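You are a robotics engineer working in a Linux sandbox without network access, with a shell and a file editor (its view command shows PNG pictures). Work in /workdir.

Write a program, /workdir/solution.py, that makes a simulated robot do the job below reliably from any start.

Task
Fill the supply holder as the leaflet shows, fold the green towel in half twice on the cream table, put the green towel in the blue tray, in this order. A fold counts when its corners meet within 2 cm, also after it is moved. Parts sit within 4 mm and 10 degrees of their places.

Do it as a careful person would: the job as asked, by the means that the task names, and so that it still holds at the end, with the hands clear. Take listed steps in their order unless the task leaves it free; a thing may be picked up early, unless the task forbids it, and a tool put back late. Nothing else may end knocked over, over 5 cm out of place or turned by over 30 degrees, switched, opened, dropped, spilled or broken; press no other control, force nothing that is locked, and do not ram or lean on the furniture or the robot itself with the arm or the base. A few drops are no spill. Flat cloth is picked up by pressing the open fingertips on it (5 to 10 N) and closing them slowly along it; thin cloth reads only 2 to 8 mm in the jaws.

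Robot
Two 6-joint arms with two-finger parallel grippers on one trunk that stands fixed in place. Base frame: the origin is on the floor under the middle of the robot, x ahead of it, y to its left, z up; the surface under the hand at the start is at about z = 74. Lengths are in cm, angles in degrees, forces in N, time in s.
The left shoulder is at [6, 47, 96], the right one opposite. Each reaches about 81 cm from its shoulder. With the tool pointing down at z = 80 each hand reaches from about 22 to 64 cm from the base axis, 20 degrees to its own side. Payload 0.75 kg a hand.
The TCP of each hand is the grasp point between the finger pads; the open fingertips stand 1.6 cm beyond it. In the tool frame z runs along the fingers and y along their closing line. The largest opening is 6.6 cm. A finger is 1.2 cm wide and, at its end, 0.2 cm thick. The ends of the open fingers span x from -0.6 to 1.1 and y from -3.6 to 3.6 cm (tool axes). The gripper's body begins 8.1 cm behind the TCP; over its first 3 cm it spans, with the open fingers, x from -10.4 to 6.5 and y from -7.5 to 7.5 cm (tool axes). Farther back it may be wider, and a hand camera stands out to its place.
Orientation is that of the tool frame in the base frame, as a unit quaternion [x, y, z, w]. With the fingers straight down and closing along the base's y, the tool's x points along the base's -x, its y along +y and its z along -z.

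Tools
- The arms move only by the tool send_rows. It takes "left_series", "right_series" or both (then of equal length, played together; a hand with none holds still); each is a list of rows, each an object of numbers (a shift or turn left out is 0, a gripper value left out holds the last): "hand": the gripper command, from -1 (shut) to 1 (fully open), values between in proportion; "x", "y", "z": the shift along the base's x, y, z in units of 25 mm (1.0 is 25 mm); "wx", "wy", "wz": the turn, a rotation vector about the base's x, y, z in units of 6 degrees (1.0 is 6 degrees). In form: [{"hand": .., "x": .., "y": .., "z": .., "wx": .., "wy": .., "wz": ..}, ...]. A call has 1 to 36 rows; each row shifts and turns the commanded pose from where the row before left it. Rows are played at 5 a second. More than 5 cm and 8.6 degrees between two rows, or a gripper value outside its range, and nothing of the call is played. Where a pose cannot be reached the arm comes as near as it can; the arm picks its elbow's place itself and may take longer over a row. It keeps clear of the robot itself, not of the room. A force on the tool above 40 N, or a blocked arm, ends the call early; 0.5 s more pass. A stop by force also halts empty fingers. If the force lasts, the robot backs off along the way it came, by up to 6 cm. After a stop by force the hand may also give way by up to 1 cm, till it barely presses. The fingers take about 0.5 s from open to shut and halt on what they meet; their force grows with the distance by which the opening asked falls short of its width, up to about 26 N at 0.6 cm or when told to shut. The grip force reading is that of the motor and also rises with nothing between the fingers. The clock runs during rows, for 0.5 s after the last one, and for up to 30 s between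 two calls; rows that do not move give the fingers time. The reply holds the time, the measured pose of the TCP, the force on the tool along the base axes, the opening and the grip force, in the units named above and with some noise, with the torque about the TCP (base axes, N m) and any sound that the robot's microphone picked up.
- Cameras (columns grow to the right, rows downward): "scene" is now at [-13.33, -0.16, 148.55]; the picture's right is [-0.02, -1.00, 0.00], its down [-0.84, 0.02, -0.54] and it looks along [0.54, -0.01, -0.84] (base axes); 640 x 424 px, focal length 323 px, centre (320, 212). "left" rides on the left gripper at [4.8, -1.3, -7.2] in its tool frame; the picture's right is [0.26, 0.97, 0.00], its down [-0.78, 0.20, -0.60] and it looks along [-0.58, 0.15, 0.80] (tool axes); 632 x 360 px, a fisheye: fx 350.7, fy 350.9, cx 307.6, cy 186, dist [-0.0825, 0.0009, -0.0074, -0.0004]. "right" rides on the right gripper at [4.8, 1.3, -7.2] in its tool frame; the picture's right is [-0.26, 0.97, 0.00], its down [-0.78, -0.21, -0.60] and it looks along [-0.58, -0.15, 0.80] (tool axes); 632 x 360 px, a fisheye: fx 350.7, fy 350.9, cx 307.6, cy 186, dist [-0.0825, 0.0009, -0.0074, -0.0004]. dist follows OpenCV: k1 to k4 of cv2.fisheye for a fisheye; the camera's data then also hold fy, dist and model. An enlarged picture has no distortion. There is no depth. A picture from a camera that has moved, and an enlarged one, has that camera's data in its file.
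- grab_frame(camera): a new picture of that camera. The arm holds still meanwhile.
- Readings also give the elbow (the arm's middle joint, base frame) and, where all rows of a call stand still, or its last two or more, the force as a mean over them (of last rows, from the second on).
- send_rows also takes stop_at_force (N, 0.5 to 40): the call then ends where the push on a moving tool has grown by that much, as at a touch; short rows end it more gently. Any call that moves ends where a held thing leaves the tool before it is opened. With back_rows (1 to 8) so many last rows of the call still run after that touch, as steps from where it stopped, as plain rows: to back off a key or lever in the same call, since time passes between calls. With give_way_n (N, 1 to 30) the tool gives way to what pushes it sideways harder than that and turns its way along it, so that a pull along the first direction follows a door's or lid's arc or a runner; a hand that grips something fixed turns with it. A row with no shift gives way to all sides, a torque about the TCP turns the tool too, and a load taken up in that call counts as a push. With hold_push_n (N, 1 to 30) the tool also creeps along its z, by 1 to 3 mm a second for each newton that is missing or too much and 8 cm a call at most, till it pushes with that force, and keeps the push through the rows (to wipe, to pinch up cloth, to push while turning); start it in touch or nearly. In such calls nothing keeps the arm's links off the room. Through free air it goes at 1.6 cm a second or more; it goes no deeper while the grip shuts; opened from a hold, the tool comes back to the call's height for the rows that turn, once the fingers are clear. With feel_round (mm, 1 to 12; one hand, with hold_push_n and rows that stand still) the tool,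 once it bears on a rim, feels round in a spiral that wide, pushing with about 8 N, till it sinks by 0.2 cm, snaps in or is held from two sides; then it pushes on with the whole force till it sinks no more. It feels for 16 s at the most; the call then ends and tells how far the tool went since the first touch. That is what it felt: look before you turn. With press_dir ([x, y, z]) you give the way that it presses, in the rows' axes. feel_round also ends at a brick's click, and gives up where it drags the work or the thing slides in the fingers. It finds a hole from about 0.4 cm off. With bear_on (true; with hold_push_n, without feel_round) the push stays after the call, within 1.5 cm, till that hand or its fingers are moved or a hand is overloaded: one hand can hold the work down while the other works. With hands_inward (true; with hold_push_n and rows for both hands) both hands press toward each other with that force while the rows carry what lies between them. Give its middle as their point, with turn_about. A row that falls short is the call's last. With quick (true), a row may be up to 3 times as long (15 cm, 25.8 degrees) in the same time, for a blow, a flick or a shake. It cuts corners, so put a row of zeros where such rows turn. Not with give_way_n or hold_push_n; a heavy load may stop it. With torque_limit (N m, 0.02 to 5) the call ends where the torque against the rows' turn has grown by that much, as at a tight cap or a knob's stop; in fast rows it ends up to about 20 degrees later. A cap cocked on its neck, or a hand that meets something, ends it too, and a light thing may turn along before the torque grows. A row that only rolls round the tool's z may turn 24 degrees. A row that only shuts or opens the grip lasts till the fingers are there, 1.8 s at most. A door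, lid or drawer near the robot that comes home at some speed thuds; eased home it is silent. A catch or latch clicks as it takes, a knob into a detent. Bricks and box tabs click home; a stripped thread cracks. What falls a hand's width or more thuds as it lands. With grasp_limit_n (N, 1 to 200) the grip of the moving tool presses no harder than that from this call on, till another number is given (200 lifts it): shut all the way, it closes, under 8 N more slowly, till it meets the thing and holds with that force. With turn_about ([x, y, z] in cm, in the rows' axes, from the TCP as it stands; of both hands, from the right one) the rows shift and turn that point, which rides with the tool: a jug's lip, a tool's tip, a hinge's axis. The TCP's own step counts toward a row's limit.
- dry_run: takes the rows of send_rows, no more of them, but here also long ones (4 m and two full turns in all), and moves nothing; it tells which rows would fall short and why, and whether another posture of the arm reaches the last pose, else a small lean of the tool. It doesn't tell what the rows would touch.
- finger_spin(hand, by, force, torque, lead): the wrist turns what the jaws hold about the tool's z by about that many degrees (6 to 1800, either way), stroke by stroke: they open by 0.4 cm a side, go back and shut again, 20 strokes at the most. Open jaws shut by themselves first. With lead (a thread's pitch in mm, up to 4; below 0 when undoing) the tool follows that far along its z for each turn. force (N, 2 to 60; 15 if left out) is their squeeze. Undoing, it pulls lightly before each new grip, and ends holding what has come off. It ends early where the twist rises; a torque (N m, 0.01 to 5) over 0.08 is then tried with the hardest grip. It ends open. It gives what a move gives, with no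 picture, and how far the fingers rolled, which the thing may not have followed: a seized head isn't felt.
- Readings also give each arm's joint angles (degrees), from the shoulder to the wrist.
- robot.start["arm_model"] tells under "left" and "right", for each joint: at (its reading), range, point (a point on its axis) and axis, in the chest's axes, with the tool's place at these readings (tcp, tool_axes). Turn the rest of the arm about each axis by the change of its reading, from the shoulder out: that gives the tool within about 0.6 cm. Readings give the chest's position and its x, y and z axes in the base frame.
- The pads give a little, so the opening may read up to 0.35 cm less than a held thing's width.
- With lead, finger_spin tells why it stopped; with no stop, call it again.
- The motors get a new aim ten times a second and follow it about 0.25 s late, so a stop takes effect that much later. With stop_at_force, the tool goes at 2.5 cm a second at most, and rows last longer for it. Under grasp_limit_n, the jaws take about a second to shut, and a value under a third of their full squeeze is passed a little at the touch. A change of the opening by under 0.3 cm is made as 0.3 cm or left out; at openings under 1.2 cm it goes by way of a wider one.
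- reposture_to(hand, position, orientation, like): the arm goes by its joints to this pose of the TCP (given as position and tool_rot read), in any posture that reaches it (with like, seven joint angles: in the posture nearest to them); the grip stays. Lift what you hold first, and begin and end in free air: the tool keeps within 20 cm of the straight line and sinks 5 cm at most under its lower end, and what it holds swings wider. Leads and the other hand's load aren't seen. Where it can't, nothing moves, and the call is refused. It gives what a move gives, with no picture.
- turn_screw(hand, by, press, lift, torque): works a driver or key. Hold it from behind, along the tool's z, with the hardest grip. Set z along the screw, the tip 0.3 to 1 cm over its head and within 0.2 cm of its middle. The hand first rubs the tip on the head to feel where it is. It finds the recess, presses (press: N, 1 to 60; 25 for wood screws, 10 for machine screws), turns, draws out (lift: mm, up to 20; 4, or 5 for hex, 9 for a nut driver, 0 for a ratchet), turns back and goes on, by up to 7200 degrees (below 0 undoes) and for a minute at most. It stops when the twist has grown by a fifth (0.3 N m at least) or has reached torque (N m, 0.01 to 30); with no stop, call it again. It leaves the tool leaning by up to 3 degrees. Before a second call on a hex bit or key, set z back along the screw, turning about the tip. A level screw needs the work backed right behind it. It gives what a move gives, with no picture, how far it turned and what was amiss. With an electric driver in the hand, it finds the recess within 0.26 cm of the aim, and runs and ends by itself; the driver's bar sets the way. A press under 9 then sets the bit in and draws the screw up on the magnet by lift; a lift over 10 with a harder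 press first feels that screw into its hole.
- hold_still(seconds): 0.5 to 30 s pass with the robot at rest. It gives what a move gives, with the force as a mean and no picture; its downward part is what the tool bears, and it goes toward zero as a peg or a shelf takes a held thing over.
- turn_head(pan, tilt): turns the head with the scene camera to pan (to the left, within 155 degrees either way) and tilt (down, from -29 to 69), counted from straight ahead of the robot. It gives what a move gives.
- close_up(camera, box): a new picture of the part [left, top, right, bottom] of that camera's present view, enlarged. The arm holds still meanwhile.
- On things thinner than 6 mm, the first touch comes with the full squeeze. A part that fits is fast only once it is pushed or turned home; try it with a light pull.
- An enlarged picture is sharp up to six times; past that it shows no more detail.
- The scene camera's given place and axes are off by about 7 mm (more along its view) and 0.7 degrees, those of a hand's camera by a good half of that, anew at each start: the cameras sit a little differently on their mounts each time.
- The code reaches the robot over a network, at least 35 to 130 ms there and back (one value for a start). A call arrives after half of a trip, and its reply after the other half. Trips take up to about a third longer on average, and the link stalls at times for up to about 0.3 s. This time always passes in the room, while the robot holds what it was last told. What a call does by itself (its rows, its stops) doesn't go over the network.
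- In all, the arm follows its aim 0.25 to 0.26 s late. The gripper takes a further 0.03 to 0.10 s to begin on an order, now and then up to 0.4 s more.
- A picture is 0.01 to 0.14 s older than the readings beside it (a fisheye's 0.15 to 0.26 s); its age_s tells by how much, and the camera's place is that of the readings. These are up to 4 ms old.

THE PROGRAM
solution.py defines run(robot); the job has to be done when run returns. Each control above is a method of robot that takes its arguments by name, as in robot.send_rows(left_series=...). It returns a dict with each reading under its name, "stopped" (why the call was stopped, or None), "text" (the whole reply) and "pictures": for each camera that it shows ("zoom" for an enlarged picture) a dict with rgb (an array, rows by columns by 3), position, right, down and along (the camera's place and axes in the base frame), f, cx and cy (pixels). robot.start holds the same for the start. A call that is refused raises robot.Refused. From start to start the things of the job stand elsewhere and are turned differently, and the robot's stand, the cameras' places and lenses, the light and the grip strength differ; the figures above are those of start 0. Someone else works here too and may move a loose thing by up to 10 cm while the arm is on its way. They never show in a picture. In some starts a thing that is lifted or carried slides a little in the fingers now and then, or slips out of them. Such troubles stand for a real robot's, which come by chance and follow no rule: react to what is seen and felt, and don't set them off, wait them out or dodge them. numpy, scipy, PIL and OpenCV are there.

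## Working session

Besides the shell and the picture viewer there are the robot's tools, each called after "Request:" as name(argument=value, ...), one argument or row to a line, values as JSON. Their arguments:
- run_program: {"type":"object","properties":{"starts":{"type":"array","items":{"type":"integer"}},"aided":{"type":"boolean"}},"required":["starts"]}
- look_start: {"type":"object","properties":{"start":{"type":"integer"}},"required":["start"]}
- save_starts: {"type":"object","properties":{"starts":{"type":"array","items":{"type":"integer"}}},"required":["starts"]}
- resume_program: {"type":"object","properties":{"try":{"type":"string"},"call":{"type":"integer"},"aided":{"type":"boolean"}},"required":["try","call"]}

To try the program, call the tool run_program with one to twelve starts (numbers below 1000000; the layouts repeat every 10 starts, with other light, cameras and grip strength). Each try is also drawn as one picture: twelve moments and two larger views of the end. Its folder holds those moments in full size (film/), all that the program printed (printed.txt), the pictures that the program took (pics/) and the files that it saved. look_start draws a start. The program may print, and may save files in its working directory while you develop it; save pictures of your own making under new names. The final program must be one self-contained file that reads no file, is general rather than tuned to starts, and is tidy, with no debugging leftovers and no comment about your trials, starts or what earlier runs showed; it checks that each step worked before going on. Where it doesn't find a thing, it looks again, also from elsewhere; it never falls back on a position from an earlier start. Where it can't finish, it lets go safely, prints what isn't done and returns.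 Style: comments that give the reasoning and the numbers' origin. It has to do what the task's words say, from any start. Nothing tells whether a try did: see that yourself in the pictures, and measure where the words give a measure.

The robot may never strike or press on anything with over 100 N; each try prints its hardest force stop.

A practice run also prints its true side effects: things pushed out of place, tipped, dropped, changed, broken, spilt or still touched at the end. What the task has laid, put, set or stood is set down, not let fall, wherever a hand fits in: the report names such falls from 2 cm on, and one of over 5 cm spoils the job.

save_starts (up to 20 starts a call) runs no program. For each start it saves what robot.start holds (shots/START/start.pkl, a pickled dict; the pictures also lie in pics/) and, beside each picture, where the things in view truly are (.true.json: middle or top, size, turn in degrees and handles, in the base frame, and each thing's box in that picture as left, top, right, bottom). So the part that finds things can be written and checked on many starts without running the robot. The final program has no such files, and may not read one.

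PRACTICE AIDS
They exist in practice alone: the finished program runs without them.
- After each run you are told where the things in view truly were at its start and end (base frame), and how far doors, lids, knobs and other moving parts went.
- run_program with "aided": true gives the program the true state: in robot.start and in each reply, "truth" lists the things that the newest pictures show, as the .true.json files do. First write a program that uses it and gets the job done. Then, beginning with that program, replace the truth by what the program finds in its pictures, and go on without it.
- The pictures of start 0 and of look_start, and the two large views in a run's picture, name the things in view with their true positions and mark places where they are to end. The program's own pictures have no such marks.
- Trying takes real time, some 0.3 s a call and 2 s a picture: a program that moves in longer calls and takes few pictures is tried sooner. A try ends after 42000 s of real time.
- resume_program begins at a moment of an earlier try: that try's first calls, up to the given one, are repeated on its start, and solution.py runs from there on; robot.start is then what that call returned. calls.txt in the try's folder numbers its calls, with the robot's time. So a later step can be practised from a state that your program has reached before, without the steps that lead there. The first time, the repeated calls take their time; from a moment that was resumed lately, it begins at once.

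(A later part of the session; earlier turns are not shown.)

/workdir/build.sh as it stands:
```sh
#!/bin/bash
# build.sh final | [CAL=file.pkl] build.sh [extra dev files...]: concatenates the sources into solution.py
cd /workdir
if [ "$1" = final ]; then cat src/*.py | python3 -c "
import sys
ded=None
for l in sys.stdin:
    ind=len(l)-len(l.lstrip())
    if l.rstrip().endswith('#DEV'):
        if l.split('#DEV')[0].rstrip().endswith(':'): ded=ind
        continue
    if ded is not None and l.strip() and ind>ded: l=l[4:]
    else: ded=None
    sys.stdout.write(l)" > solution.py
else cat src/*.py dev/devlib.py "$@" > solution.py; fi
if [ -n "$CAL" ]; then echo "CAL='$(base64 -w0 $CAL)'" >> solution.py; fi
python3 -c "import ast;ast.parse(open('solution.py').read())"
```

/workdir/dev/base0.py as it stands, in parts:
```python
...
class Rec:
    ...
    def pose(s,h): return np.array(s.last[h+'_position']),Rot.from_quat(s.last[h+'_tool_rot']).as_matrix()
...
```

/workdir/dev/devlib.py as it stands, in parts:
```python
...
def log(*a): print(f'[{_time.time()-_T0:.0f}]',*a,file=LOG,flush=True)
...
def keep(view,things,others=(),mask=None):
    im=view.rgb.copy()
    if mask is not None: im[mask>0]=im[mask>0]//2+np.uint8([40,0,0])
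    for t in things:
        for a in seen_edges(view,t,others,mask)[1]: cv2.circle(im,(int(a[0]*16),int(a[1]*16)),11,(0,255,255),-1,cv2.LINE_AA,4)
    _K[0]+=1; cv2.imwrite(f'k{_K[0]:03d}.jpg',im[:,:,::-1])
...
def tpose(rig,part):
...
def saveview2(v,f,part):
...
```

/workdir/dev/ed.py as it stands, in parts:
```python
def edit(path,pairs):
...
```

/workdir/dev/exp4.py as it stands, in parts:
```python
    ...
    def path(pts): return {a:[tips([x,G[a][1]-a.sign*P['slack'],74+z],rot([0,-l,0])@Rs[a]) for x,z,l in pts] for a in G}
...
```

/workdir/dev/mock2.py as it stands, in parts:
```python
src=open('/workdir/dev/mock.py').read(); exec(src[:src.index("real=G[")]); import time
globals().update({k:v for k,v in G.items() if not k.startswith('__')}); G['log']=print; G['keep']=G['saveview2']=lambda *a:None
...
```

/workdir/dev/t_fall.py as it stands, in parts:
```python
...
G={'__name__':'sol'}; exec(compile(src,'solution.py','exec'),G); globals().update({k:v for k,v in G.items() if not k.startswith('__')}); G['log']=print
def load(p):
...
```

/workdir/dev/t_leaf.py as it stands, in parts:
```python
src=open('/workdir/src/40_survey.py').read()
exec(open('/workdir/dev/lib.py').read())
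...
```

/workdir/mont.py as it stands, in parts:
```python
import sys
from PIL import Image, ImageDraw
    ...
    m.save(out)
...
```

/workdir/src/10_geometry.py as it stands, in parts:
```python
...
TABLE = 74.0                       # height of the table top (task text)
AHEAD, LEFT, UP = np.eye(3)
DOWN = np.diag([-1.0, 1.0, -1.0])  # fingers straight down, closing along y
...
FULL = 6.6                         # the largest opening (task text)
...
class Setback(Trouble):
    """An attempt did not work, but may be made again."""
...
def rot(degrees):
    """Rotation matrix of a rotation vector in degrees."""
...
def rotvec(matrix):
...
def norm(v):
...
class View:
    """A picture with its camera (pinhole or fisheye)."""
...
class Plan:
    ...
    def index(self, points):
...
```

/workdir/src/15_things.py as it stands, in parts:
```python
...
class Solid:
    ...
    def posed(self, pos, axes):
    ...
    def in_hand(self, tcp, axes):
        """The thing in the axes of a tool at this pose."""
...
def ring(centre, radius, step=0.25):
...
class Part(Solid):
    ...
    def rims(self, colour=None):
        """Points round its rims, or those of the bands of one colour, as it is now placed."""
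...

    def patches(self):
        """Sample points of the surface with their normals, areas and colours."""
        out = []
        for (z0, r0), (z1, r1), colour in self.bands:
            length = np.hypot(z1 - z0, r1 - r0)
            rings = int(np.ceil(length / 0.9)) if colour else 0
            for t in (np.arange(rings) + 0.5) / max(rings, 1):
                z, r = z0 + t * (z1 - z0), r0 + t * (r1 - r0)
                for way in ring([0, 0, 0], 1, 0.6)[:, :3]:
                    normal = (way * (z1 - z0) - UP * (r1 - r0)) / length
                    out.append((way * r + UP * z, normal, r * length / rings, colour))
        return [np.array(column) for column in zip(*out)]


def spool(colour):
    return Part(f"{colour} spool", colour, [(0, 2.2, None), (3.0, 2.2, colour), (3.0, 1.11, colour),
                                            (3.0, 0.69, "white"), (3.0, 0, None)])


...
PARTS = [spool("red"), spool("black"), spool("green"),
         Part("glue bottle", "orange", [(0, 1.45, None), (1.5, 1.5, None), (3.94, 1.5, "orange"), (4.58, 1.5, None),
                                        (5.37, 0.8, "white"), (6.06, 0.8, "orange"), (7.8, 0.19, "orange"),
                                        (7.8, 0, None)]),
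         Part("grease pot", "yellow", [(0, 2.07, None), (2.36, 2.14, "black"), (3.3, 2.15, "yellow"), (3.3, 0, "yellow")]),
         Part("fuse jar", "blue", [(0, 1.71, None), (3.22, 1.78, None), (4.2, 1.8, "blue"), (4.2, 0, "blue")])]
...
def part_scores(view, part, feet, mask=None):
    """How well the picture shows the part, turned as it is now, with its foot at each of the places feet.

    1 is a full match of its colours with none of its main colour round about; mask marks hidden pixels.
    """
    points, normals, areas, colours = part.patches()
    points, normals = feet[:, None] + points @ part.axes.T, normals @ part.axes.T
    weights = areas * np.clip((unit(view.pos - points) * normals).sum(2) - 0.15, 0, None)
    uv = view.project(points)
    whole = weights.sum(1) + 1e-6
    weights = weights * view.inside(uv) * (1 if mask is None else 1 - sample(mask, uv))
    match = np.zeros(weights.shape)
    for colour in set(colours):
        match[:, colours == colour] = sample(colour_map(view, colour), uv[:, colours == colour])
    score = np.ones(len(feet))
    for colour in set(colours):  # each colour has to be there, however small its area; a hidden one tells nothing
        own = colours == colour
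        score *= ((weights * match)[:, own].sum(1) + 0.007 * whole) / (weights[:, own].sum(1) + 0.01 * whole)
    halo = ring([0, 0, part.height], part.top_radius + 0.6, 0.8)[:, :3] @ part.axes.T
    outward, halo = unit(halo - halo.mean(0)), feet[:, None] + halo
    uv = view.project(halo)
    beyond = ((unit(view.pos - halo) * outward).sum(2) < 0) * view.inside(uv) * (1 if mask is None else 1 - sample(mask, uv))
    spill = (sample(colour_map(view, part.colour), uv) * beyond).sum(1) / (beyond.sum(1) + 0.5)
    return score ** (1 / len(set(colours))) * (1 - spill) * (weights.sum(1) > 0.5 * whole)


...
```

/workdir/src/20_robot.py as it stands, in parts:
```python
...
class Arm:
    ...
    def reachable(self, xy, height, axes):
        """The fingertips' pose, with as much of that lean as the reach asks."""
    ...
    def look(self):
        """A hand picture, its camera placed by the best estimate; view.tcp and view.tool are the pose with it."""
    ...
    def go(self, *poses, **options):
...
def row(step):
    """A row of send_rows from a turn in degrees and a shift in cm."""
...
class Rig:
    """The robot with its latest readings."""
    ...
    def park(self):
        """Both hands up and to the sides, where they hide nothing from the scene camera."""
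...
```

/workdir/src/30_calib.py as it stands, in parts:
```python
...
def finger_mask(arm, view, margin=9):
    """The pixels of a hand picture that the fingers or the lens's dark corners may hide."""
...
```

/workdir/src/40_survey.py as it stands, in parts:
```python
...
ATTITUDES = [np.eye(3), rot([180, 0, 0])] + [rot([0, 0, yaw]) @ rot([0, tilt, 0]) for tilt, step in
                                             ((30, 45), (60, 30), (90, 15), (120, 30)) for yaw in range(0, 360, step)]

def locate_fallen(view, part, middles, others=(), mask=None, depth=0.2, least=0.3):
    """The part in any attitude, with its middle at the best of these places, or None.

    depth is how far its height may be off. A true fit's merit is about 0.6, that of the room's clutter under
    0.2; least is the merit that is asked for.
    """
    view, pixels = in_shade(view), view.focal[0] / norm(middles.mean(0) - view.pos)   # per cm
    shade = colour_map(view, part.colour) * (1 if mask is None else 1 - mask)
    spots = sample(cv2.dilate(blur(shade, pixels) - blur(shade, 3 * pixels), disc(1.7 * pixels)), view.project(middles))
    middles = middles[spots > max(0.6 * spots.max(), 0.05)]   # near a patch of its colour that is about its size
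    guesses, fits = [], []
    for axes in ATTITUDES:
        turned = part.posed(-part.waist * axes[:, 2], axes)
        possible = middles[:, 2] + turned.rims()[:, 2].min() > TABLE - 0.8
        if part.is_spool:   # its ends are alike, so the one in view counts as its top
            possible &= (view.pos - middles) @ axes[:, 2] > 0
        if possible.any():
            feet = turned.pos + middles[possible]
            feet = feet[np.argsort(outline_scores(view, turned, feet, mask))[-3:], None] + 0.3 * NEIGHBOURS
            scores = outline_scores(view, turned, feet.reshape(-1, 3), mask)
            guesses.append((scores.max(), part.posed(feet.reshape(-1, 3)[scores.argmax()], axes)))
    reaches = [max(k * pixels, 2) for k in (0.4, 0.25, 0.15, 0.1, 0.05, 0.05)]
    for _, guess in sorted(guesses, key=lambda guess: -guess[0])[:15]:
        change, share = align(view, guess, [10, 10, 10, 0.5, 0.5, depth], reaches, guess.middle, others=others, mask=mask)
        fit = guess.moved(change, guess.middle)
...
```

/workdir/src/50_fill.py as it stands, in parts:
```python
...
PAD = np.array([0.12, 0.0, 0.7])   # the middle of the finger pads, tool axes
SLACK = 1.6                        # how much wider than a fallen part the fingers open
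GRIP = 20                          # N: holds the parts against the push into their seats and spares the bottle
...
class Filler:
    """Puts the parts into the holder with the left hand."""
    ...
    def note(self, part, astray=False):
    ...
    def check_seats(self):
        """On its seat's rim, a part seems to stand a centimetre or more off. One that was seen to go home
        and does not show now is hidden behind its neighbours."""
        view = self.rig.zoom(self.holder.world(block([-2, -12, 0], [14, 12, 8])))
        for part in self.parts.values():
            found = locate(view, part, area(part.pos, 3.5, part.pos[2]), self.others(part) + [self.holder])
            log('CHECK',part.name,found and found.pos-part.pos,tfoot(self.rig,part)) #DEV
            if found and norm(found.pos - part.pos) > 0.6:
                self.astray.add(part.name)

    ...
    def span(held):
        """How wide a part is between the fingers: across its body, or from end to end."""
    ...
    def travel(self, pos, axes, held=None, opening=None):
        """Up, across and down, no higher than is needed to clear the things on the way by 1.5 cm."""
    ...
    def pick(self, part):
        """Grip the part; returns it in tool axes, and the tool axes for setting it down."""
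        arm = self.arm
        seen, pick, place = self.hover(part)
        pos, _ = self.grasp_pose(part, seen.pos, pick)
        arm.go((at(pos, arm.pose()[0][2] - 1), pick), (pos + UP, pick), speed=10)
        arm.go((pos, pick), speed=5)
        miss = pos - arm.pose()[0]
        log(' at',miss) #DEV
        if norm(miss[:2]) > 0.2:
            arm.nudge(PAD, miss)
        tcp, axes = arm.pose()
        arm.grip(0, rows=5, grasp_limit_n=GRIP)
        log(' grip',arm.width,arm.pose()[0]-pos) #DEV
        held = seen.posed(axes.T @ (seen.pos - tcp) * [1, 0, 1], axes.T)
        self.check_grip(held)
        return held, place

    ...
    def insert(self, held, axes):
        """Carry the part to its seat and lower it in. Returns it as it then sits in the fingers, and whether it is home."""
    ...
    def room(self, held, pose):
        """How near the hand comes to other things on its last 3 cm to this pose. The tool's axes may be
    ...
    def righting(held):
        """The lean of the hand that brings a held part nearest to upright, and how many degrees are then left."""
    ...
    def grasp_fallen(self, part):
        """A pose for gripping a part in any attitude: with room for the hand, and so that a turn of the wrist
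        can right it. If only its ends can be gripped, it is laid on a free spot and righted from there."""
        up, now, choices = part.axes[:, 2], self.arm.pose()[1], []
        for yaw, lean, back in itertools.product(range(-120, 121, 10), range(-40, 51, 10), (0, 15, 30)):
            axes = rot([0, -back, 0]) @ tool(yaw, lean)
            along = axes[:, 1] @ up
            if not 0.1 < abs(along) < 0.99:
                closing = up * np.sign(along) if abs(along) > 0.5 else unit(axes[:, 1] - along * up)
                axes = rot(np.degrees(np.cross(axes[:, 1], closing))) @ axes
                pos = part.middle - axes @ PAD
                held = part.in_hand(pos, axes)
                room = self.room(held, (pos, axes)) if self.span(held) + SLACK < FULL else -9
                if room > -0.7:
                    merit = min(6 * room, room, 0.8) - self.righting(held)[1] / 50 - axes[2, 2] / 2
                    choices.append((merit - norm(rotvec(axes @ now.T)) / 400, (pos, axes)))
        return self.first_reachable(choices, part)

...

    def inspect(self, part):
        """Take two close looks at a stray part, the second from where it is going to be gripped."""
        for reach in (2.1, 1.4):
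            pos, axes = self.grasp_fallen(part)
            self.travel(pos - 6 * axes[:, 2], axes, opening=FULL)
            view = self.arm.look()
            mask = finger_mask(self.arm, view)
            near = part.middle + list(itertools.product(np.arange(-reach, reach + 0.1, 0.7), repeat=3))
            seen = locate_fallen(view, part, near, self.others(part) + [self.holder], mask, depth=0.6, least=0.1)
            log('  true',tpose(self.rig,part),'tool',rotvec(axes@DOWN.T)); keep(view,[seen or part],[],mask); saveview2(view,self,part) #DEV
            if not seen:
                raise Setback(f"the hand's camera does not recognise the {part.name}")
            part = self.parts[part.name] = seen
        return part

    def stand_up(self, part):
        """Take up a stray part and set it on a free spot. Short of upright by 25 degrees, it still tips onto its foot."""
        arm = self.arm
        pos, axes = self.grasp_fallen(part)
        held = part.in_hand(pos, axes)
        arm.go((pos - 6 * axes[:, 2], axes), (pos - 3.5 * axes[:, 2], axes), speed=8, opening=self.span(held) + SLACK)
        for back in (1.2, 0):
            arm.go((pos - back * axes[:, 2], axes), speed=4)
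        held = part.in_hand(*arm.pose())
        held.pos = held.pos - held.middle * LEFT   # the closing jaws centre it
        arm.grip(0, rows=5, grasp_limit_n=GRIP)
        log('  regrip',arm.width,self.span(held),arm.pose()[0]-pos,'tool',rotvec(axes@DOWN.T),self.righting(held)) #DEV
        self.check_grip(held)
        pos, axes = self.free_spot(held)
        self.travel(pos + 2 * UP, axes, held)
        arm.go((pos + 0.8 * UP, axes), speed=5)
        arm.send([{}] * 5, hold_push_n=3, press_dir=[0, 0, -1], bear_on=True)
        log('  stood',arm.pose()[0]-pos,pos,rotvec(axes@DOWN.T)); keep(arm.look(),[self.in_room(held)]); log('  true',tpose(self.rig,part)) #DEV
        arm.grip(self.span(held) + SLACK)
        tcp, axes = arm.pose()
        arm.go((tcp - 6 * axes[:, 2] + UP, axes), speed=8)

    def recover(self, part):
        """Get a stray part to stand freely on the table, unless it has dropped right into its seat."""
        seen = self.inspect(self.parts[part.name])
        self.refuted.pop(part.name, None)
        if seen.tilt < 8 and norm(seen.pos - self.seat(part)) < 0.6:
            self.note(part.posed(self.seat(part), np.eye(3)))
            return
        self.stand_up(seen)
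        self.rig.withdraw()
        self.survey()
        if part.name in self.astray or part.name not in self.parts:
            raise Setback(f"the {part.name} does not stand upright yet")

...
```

View /tmp/m1.jpg

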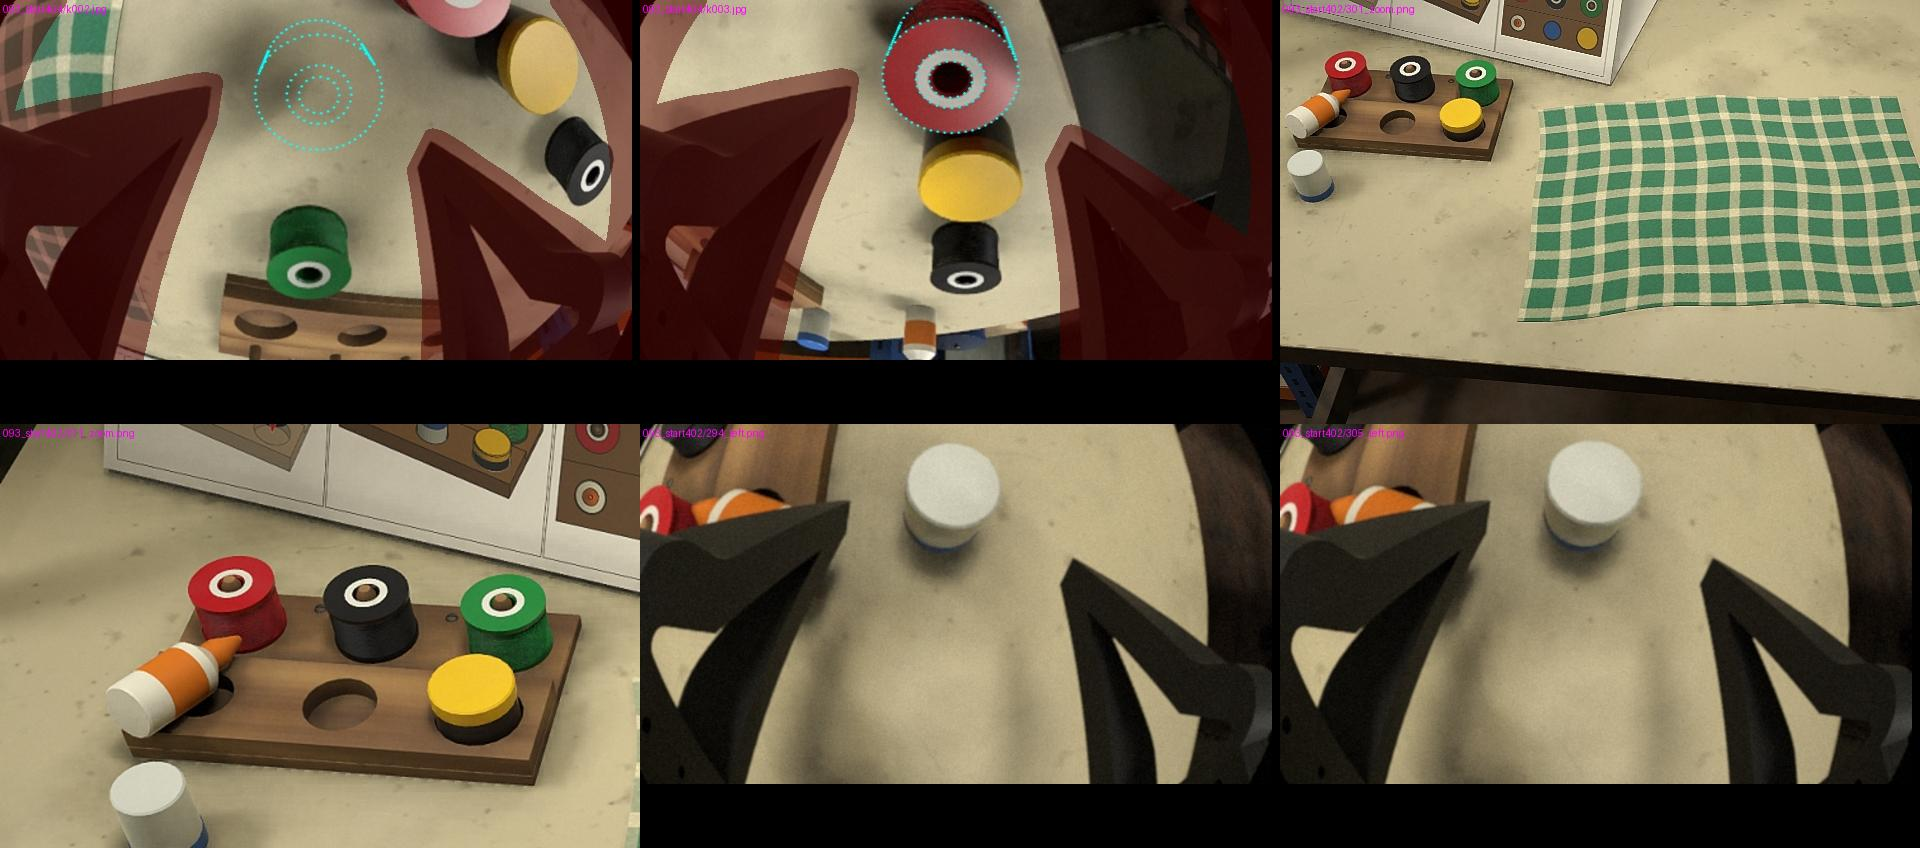

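```bash
cd /workdir && grep -h CHECK runs/093_*/log.txt | awk '{print $3,$4,($5=="None")?"None":"found"}' | sort | uniq -c; grep -H "CHECK.*None (\|CHECK [a-z ]* None" runs/093_*/log.txt | cut -c1-120 | head -20; cat > /tmp/t7.py <<'EOF'
import sys,pickle; sys.path.insert(0,'/workdir/dev')
from t_fall import *
def thing(t):
    if t[0]=='Part': return next(p for p in PARTS if p.name==t[1]).posed(t[2],t[3])
    o=G[t[0]].__new__(G[t[0]]); o.pos,o.axes=t[2],t[3]; return o
def cases(run):
    for d in pickle.load(open(f'/workdir/runs/{run}/fv.pkl','rb')):
        v=View.__new__(View); v.__dict__.update(d['view'],maps={})
        class A: width=d['width']
        yield v,thing(d['part']),[thing(t) for t in d['others']],finger_mask(A,v),d['truth']
if __name__=='__main__':
  for run in sys.argv[1:]:
    for v,part,others,mask,tr in cases(run):
        if 'glue' not in part.name: continue
        near = part.middle + list(itertools.product(np.arange(-2.1, 2.2, 0.7), repeat=3))
        s=locate_fallen(v,part,near,others[:-1],mask,depth=.6,least=.1); print(run,tr); keep(v,[s or part],[],mask)
EOF
cp /tmp/t7.py dev/t_fv.py; python3 dev/t_fv.py 093_start408 | sed 's/np.float64//g' | cut -c1-200; ls runs/093_start408/pics/*zoom.png | tr '\n' ' '; python3 mont.py /tmp/m1.jpg 3 0.9 /tmp/mock/k00[1-4].jpg $(ls runs/093_start405/film/*| tail -2)
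```

```text
     40 black spool found
      5 fuse jar found
      6 glue bottle None
     16 glue bottle found
     16 grease pot found
     31 green spool found
     51 red spool found
runs/093_start402/log.txt:[326] CHECK glue bottle None (array([57. , 43.8, -1.5]), 100)
runs/093_start402/log.txt:[341] CHECK glue bottle None (array([57. , 43.8, -1.5]), 100)
runs/093_start402/log.txt:[354] CHECK glue bottle None (array([57. , 43.8, -1.5]), 100)
runs/093_start402/log.txt:[369] CHECK glue bottle None (array([57. , 43.8, -1.5]), 100)
runs/093_start402/log.txt:[383] CHECK glue bottle None (array([57. , 43.8, -1.5]), 100)
runs/093_start402/log.txt:[396] CHECK glue bottle None (array([57. , 43.8, -1.5]), 100)
  fallen glue bottle 286 [(0.66), (0.61), (0.61)] [((0.13), [-0.5, 0.9, 0.0]), ((0.12), [-0.7, -0.7, -0.0]), ((0.12), [-0.0, -1.0, -0.0])] [38.7  26.53 79.  ]
093_start408 {'centre': [42.4, 29.3, 75.5], 'yaw': 75.0, 'tilt': 90, 'foot_top_z': [74.0, 77.0]}
  fallen glue bottle 101 [(0.75), (0.75), (0.74)] [((0.21), [0.0, -0.0, 1.0]), ((0.14), [0.3, 1.0, -0.0]), ((0.13), [0.3, -0.9, 0.0])] [40.2  29.04 81.32]
093_start408 {'centre': [42.4, 29.3, 75.5], 'yaw': 75.0, 'tilt': 90, 'foot_top_z': [74.0, 77.0]}
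  fallen glue bottle 288 [(0.62), (0.6), (0.58)] [((0.13), [-0.7, -0.7, 0.0]), ((0.12), [0.3, -1.0, 0.1]), ((0.12), [-0.5, -0.9, -0.0])] [40.33 27.63 77.27]
093_start408 {'centre': [42.4, 29.3, 75.5], 'yaw': 75.0, 'tilt': 90, 'foot_top_z': [74.0, 77.0]}
  fallen glue bottle 285 [(0.9), (0.85), (0.84)] [((0.29), [-0.9, 0.3, 0.0]), ((0.26), [1.0, -0.3, 0.0]), ((0.23), [-0.9, 0.3, 0.0])] [41.91 29.02 75.6 ]
093_start408 {'centre': [42.4, 29.3, 75.5], 'yaw': 75.0, 'tilt': 90, 'foot_top_z': [74.0, 77.0]}
  fallen glue bottle 292 [(0.9), (0.76), (0.76)] [((0.64), [-1.0, 0.2, -0.0]), ((0.16), [-0.9, 0.5, -0.0]), ((0.16), [-1.0, -0.3, -0.1])] [46.39 39.6  75.83]
093_start408 {'centre': [44.8, 40.7, 75.5], 'yaw': 79.0, 'tilt': 90, 'foot_top_z': [73.8, 77.2]}
  fallen glue bottle 273 [(0.84), (0.76), (0.71)] [((0.59), [-1.0, 0.2, -0.0]), ((0.38), [1.0, -0.2, -0.0]), ((0.16), [-0.8, -0.5, 0.0])] [46.37 39.5  75.84]
093_start408 {'centre': [44.8, 40.7, 75.5], 'yaw': 79.0, 'tilt': 90, 'foot_top_z': [73.8, 77.2]}
runs/093_start408/pics/006_zoom.png runs/093_start408/pics/007_zoom.png runs/093_start408/pics/008_zoom.png runs/093_start408/pics/009_zoom.png runs/093_start408/pics/010_zoom.png runs/093_start408/pics/011_zoom.png runs/093_start408/pics/013_zoom.png runs/093_start408/pics/023_zoom.png runs/093_start408/pics/108_zoom.png runs/093_start408/pics/109_zoom.png runs/093_start408/pics/141_zoom.png runs/093_start408/pics/142_zoom.png runs/093_start408/pics/186_zoom.png runs/093_start408/pics/187_zoom.png runs/093_start408/pics/215_zoom.png runs/093_start408/pics/216_zoom.png runs/093_start408/pics/248_zoom.png runs/093_start408/pics/249_zoom.png runs/093_start408/pics/255_zoom.png runs/093_start408/pics/256_zoom.png runs/093_start408/pics/290_zoom.png runs/093_start408/pics/291_zoom.png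 runs/093_start408/pics/368_zoom.png runs/093_start408/pics/369_zoom.png runs/093_start408/pics/394_zoom.png 
```

View /tmp/m1.jpg

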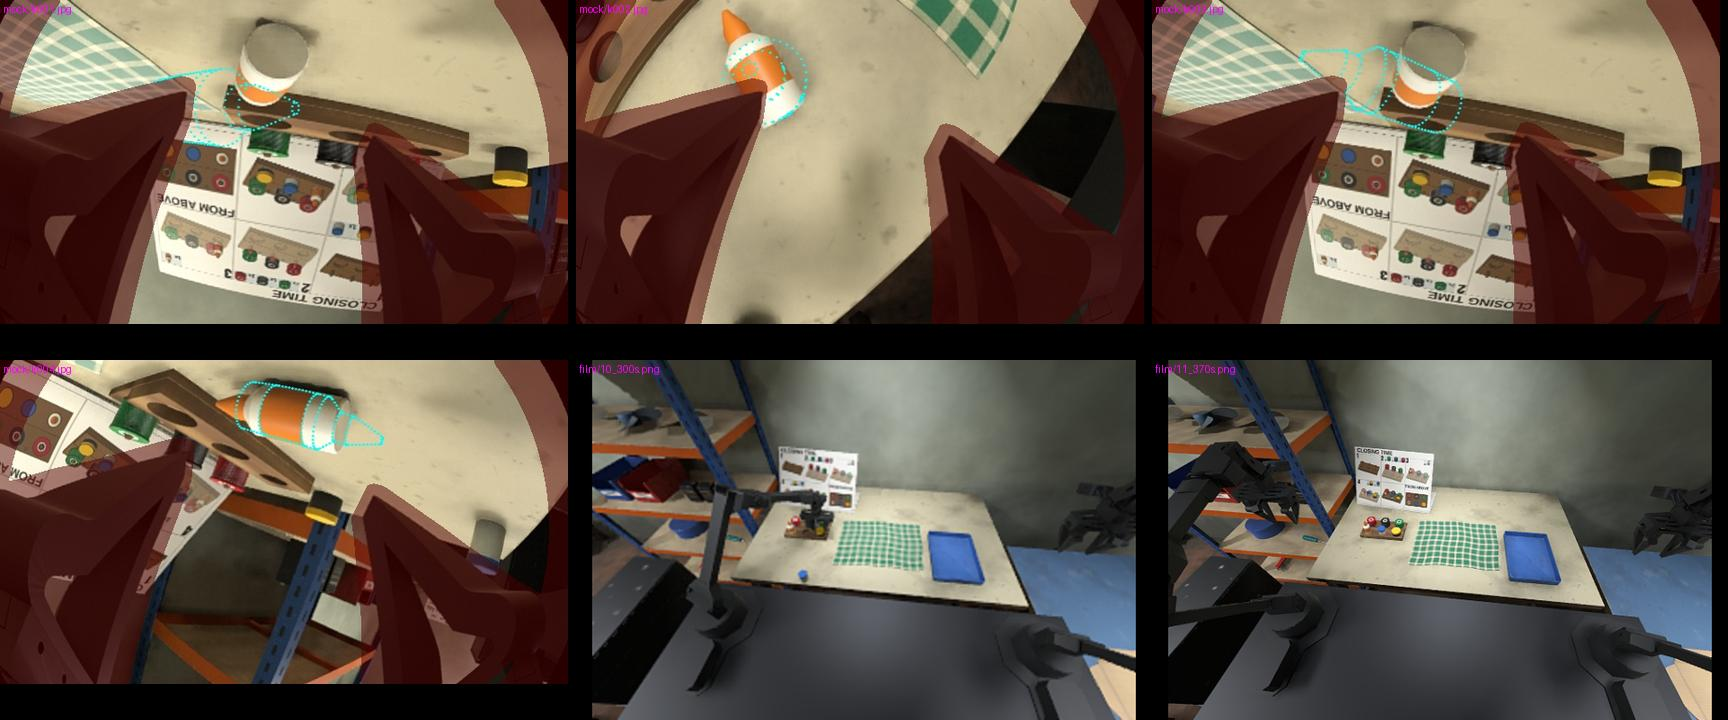

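```bash
cd /workdir && cat > /tmp/e9.py <<'EOF'
import sys; sys.path.insert(0,'/workdir/dev')
from ed import edit
edit('src/15_things.py',[
(('    def patches(self):','def spool(colour)'),'''    def patches(self):
        """Sample points of the surface with their normals, areas and colours, and the number of their zone:
        bands of one colour that adjoin are one zone."""
        out = []
        for zone, (colour, bands) in enumerate(itertools.groupby(self.bands, key=lambda band: band[2])):
            for (z0, r0), (z1, r1), _ in bands if colour else ():
                length = np.hypot(z1 - z0, r1 - r0)
                rings = int(np.ceil(length / 0.9))
                for t, way in itertools.product((np.arange(rings) + 0.5) / rings, ring([0, 0, 0], 1, 0.6)[:, :3]):
                    z, r = z0 + t * (z1 - z0), r0 + t * (r1 - r0)
                    normal = (way * (z1 - z0) - UP * (r1 - r0)) / length
                    out.append((way * r + UP * z, normal, r * length / rings, colour, zone))
        return [np.array(column) for column in zip(*out)]


'''),
("points, normals, areas, colours = part.patches()","points, normals, areas, colours, zones = part.patches()"),
('''    for colour in set(colours):  # each colour has to be there, however small its area; a hidden one tells nothing
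        own = colours == colour
''','''    for zone in set(zones):  # each has to be there, however small; a hidden one tells nothing
        own = zones == zone
'''),
("score ** (1 / len(set(colours)))","score ** (1 / len(set(zones)))"),
])
edit('src/40_survey.py',[
("depth=0.2, least=0.3):\n    \"\"\"The part in any attitude, with","depth=0.2, least=0.3, attitudes=ATTITUDES):\n    \"\"\"The part in one of these attitudes or near it, with"),
("for axes in ATTITUDES:","for axes in attitudes:"),
("spots > max(0.6 * spots.max(), 0.05)","spots >= 0.3 * spots.max()"),
('''        possible = middles[:, 2] + turned.rims()[:, 2].min() > TABLE - 0.8
        if part.is_spool:   # its ends are alike, so the one in view counts as its top
            possible &= (view.pos - middles) @ axes[:, 2] > 0
''','''        possible = middles[:, 2] + turned.rims()[:, 2].min() > TABLE - 0.8
        if part.is_spool:   # its ends are alike, so the one in view counts as its top
            possible &= (view.pos - middles) @ axes[:, 2] > 0
'''),
])
edit('src/50_fill.py',[
('''        """On its seat's rim, a part seems to stand a centimetre or more off. One that was seen to go home
        and does not show now is hidden behind its neighbours."""''','''        """Note the seated parts that do not show in their seats. On the rim, they seem a centimetre or more off."""'''),
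("            if found and norm(found.pos - part.pos) > 0.6:","            if not found or norm(found.pos - part.pos) > 0.6:"),
(("    def inspect(self, part):","    def stand_up(self"),'''    def inspect(self, part, pose, reach, attitudes):
        """The part as the hand's camera shows it from this pose, within reach cm of where it was; or None."""
        self.travel(*pose, opening=FULL)
        view = self.arm.look()
        mask = finger_mask(self.arm, view)
        near = part.middle + list(itertools.product(np.linspace(-reach, reach, 9), repeat=3))
        seen = locate_fallen(view, part, near, self.others(part) + [self.holder], mask, 0.6, 0.12, attitudes)
        log('  true',tpose(self.rig,part),'tool',rotvec(pose[1]@DOWN.T)); keep(view,[seen or part],[],mask); saveview2(view,self,part) #DEV
        return seen

'''),
('''        arm = self.arm
        pos, axes = self.grasp_fallen(part)
        held = part.in_hand(pos, axes)
        arm.go((pos - 6 * axes[:, 2], axes), (pos - 3.5 * axes[:, 2], axes), speed=8, opening=self.span(held) + SLACK)
''','''        arm, (pos, axes) = self.arm, self.grasp_fallen(part)
        # The arm's error changes with its posture, so the last look is taken from where the grip begins.
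        ends = [part.axes, part.axes @ rot([180, 0, 0])] if part.is_spool else [part.axes]
        seen = self.inspect(part, (pos - 6 * axes[:, 2], axes), 1.2, ends) or part
        pos, held = pos + seen.middle - part.middle, part.in_hand(pos, axes)
        arm.go((pos - 6 * axes[:, 2], axes), (pos - 3.5 * axes[:, 2], axes), speed=8, opening=self.span(held) + SLACK)
'''),
("        held = part.in_hand(*arm.pose())\n","        held = part.posed(part.pos + seen.middle - part.middle, part.axes).in_hand(*arm.pose())\n"),
('''        seen = self.inspect(self.parts[part.name])
        self.refuted.pop(part.name, None)
''','''        rough = self.parts[part.name]
        seen = self.inspect(rough, self.arm.reachable(rough.middle + 1.5 * AHEAD, 9.5, DOWN), 2.8, ATTITUDES)
        if not seen:
            raise Setback(f"the hand's camera does not recognise the {part.name}")
        self.note(seen, astray=True)
        self.refuted.pop(part.name, None)
'''),
("SLACK = 1.6 ","SLACK = 1.3 "),
('''        for yaw, lean, back in itertools.product(range(-120, 121, 10), range(-40, 51, 10), (0, 15, 30)):''',
'''        for yaw, lean, back, shallow in itertools.product(range(-120, 121, 10), range(-40, 51, 10), (0, 15, 30), (0, 0.8)):'''),
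("pos = part.middle - axes @ PAD\n","pos = part.middle - axes @ (PAD + shallow * UP)\n"),
("- self.righting(held)[1] / 50 - axes[2, 2] / 2\n","- self.righting(held)[1] / 50 - axes[2, 2] / 2 - shallow\n"),
])
EOF
python3 /tmp/e9.py; ./build.sh dev/exp58.py; python3 dev/lint.py; sed -n '/def room/,/def recover/p' src/50_fill.py
cat > /tmp/t8.py <<'EOF'
import sys; sys.path.insert(0,'/workdir/dev')
from t_fv import *
src=open('/workdir/dev/mock.py').read(); ns={}; exec(src[:src.index("real=G[")],ns)
for run in ('093_start406','093_start405','093_start413','093_start410'):
  for v,part,others,mask,tr in list(cases(run))[::2]:
    near = part.middle + list(itertools.product(np.linspace(-2.8, 2.8, 9), repeat=3))
    G['log']=lambda *a:None
    s=locate_fallen(v,part,near,others[:-1],mask,depth=.6,least=.1)
    rig=Rig(ns['Robot']()); rig.left.rows=lambda steps:[row(s) for s in steps]; rig.park(); f=Filler(rig,others[-2],others[-1],{},25); f.parts={p.name:p for p in others[:-2]}
    t=time.time()
    try:
        pos,axes=f.grasp_fallen(s); h=s.in_hand(pos,axes); print(run,s.name,s.middle,s.axes[:,2],'tool',rotvec(axes@DOWN.T),'room',round(f.room(h,(pos,axes)),2),h.middle,f.righting(h),round(time.time()-t,1))
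    except Setback as e: print(run,e)
EOF
python3 /tmp/t8.py | sed 's/np.float64//g;s/np.int64//g'
```

```text
undefined {'CAL'}
unused ['st', 'fold_err', 'tpart', 'loadcal', 'saveview', 'after', 'cloth_only', 'rel']
self? set()
    def room(self, held, pose):
        """How near the hand comes to other things on its last 3 cm to this pose. The tool's axes may be
        3 degrees off, so its far points need more room; its fingertips may come close to the table."""
        points = hand_points(self.span(held) + SLACK)
        points = np.vstack([points, points - 3 * UP])
        placed = pose[0] + points @ pose[1].T
        gaps = [thing.distance(placed) for thing in self.others(held) + [self.holder, self.leaflet]]
        return (np.min(gaps + [TOP.distance(placed) + 0.5], axis=0) - 0.05 * norm(points)).min()

    @staticmethod
    def righting(held):
        """The lean of the hand that brings a held part nearest to upright, and how many degrees are then left."""
        ups = np.array([(tool(0, lean) @ held.axes)[2, 2] for lean in LEANS]).clip(-1, 1)
        left = np.degrees(np.arccos(np.abs(ups) if held.is_spool else ups))   # a spool's ends are alike
        best = np.argmin(left + 0.2 * np.abs(LEANS))
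        return LEANS[best], left[best]

    def first_reachable(self, choices, part):
        """The best of these (merit, pose) that the arm gets to from above, its wrist staying over the table."""
        limit = self.arm.shoulder[1] + 11
        poses = [pose for _, pose in sorted(choices, key=lambda choice: -choice[0])
                 if (pose[0] - Arm.WRIST * pose[1][:, 2])[1] < limit]
        likely = (pose for pose in poses if self.arm.reaches(*pose) and self.arm.reaches(pose[0] + 5 * UP, pose[1]))
        for pos, axes in itertools.islice(likely, 15):
            if self.arm.can_go((pos + 5 * UP, axes), (pos, axes)):
                return pos, axes
        raise Setback(f"the {part.name} is out of reach")

    def grasp_fallen(self, part):
        """A pose for gripping a part in any attitude: with room for the hand, and so that a turn of the wrist
        can right it. If only its ends can be gripped, it is laid on a free spot and righted from there."""
        up, now, choices = part.axes[:, 2], self.arm.pose()[1], []
        for yaw, lean, back, shallow in itertools.product(range(-120, 121, 10), range(-40, 51, 10), (0, 15, 30), (0, 0.8)):
            axes = rot([0, -back, 0]) @ tool(yaw, lean)
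            along = axes[:, 1] @ up
            if not 0.1 < abs(along) < 0.99:
                closing = up * np.sign(along) if abs(along) > 0.5 else unit(axes[:, 1] - along * up)
                axes = rot(np.degrees(np.cross(axes[:, 1], closing))) @ axes
                pos = part.middle - axes @ (PAD + shallow * UP)
                held = part.in_hand(pos, axes)
                room = self.room(held, (pos, axes)) if self.span(held) + SLACK < FULL else -9
                if room > -0.7:
                    merit = min(6 * room, room, 0.8) - self.righting(held)[1] / 50 - axes[2, 2] / 2 - shallow
                    choices.append((merit - norm(rotvec(axes @ now.T)) / 400, (pos, axes)))
        return self.first_reachable(choices, part)

    def free_spot(self, held):
        """The pose for setting a held part on the table, as nearly upright as may be and with room round it."""
        lean, now, choices = self.righting(held)[0], self.arm.pose()[1], []
        obstacles = self.others(held) + [self.holder, self.leaflet]
        for spot, yaw in itertools.product(self.spots, range(-120, 121, 20)):
            axes = tool(yaw, lean)
            pos = at(spot - axes @ held.middle, TABLE - (held.rims() @ axes[2]).min())
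            room = min(self.room(held, (pos, axes)), self.clearance((pos, axes), held.rims(), obstacles) - 1.5)
            cramped = max(30 - norm(pos - Arm.WRIST * axes[:, 2] - self.arm.shoulder), 0)
            choices.append((min(6 * room, room, 1.5) - norm(rotvec(axes @ now.T)) / 300 - cramped / 10, (pos, axes)))
        return self.first_reachable(choices, held)

    def inspect(self, part, pose, reach, attitudes):
        """The part as the hand's camera shows it from this pose, within reach cm of where it was; or None."""
        self.travel(*pose, opening=FULL)
        view = self.arm.look()
        mask = finger_mask(self.arm, view)
        near = part.middle + list(itertools.product(np.linspace(-reach, reach, 9), repeat=3))
        seen = locate_fallen(view, part, near, self.others(part) + [self.holder], mask, 0.6, 0.12, attitudes)
        log('  true',tpose(self.rig,part),'tool',rotvec(pose[1]@DOWN.T)); keep(view,[seen or part],[],mask); saveview2(view,self,part) #DEV
        return seen

    def stand_up(self, part):
        """Take up a stray part and set it on a free spot. Short of upright by 25 degrees, it still tips onto its foot."""
        arm, (pos, axes) = self.arm, self.grasp_fallen(part)
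        # The arm's error changes with its posture, so the last look is taken from where the grip begins.
        ends = [part.axes, part.axes @ rot([180, 0, 0])] if part.is_spool else [part.axes]
        seen = self.inspect(part, (pos - 6 * axes[:, 2], axes), 1.2, ends) or part
        pos, held = pos + seen.middle - part.middle, part.in_hand(pos, axes)
        arm.go((pos - 6 * axes[:, 2], axes), (pos - 3.5 * axes[:, 2], axes), speed=8, opening=self.span(held) + SLACK)
        for back in (1.2, 0):
            arm.go((pos - back * axes[:, 2], axes), speed=4)
        held = part.posed(part.pos + seen.middle - part.middle, part.axes).in_hand(*arm.pose())
        held.pos = held.pos - held.middle * LEFT   # the closing jaws centre it
        arm.grip(0, rows=5, grasp_limit_n=GRIP)
        log('  regrip',arm.width,self.span(held),arm.pose()[0]-pos,'tool',rotvec(axes@DOWN.T),self.righting(held)) #DEV
        self.check_grip(held)
        pos, axes = self.free_spot(held)
        self.travel(pos + 2 * UP, axes, held)
        arm.go((pos + 0.8 * UP, axes), speed=5)
        arm.send([{}] * 5, hold_push_n=3, press_dir=[0, 0, -1], bear_on=True)
        log('  stood',arm.pose()[0]-pos,pos,rotvec(axes@DOWN.T)); keep(arm.look(),[self.in_room(held)]); log('  true',tpose(self.rig,part)) #DEV
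        arm.grip(self.span(held) + SLACK)
        tcp, axes = arm.pose()
        arm.go((tcp - 6 * axes[:, 2] + UP, axes), speed=8)

    def recover(self, part):
093_start406 green spool [51.8  41.22 77.15] [ 0.17 -0.01  0.98] tool [ 0.38 15.   -0.02] room -0.46 [0.12 0.   1.5 ] ((-5), (0.051427741484980236)) 0.2
093_start405 black spool [53.59 29.27 77.89] [-0.67 -0.74 -0.01] tool [ 20.98 -46.94  44.95] room 0.36 [ 0.12 -0.    0.7 ] ((-35), (5.643370319281386)) 0.1
093_start405 grease pot [51.74 27.02 76.99] [-0.36  0.21  0.91] tool [ -0.21   0.05 -30.1 ] room 0.65 [ 0.12 -0.    1.5 ] ((-25), (0.5135674277254961)) 0.4
093_start413 black spool [63.95 40.84 76.24] [-0.22  0.97  0.05] tool [ 17.11  -4.31 -76.56] room 0.06 [0.12 0.   1.5 ] ((50), (35.98857228492838)) 0.2
093_start413 black spool [37.53 35.33 76.09] [-0.02 -1.    0.  ] tool [ 31.78  31.02 -87.3 ] room 1.25 [ 0.12 -0.    0.7 ] ((50), (0.034324086722959696)) 0.2
093_start413 grease pot [51.71 28.87 78.33] [ 0.99 -0.1   0.05] tool [ 0.83 20.   -5.91] room 1.02 [ 0.12 -0.    0.7 ] ((50), (17.053576249399956)) 0.2
093_start410 black spool [60.92 37.73 77.44] [-0.3  -0.95 -0.07] tool [  0.9  -18.92 -17.84] room 1.03 [ 0.12 -0.    0.7 ] ((0), (89.98918791430027)) 0.3
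093_start410 black spool [40.81 55.23 79.48] [-0.4  -0.92  0.01] tool [  39.49   25.7  -108.42] room 1.35 [0.12 0.   0.7 ] ((50), (0.6459347050454364)) 0.3
093_start410 fuse jar [50.11 40.92 78.03] [0.   0.01 1.  ] tool [ 3.26 -9.67 39.92] room 0.81 [0.12 0.   0.7 ] ((10), (0.446747600223238)) 0.8
```

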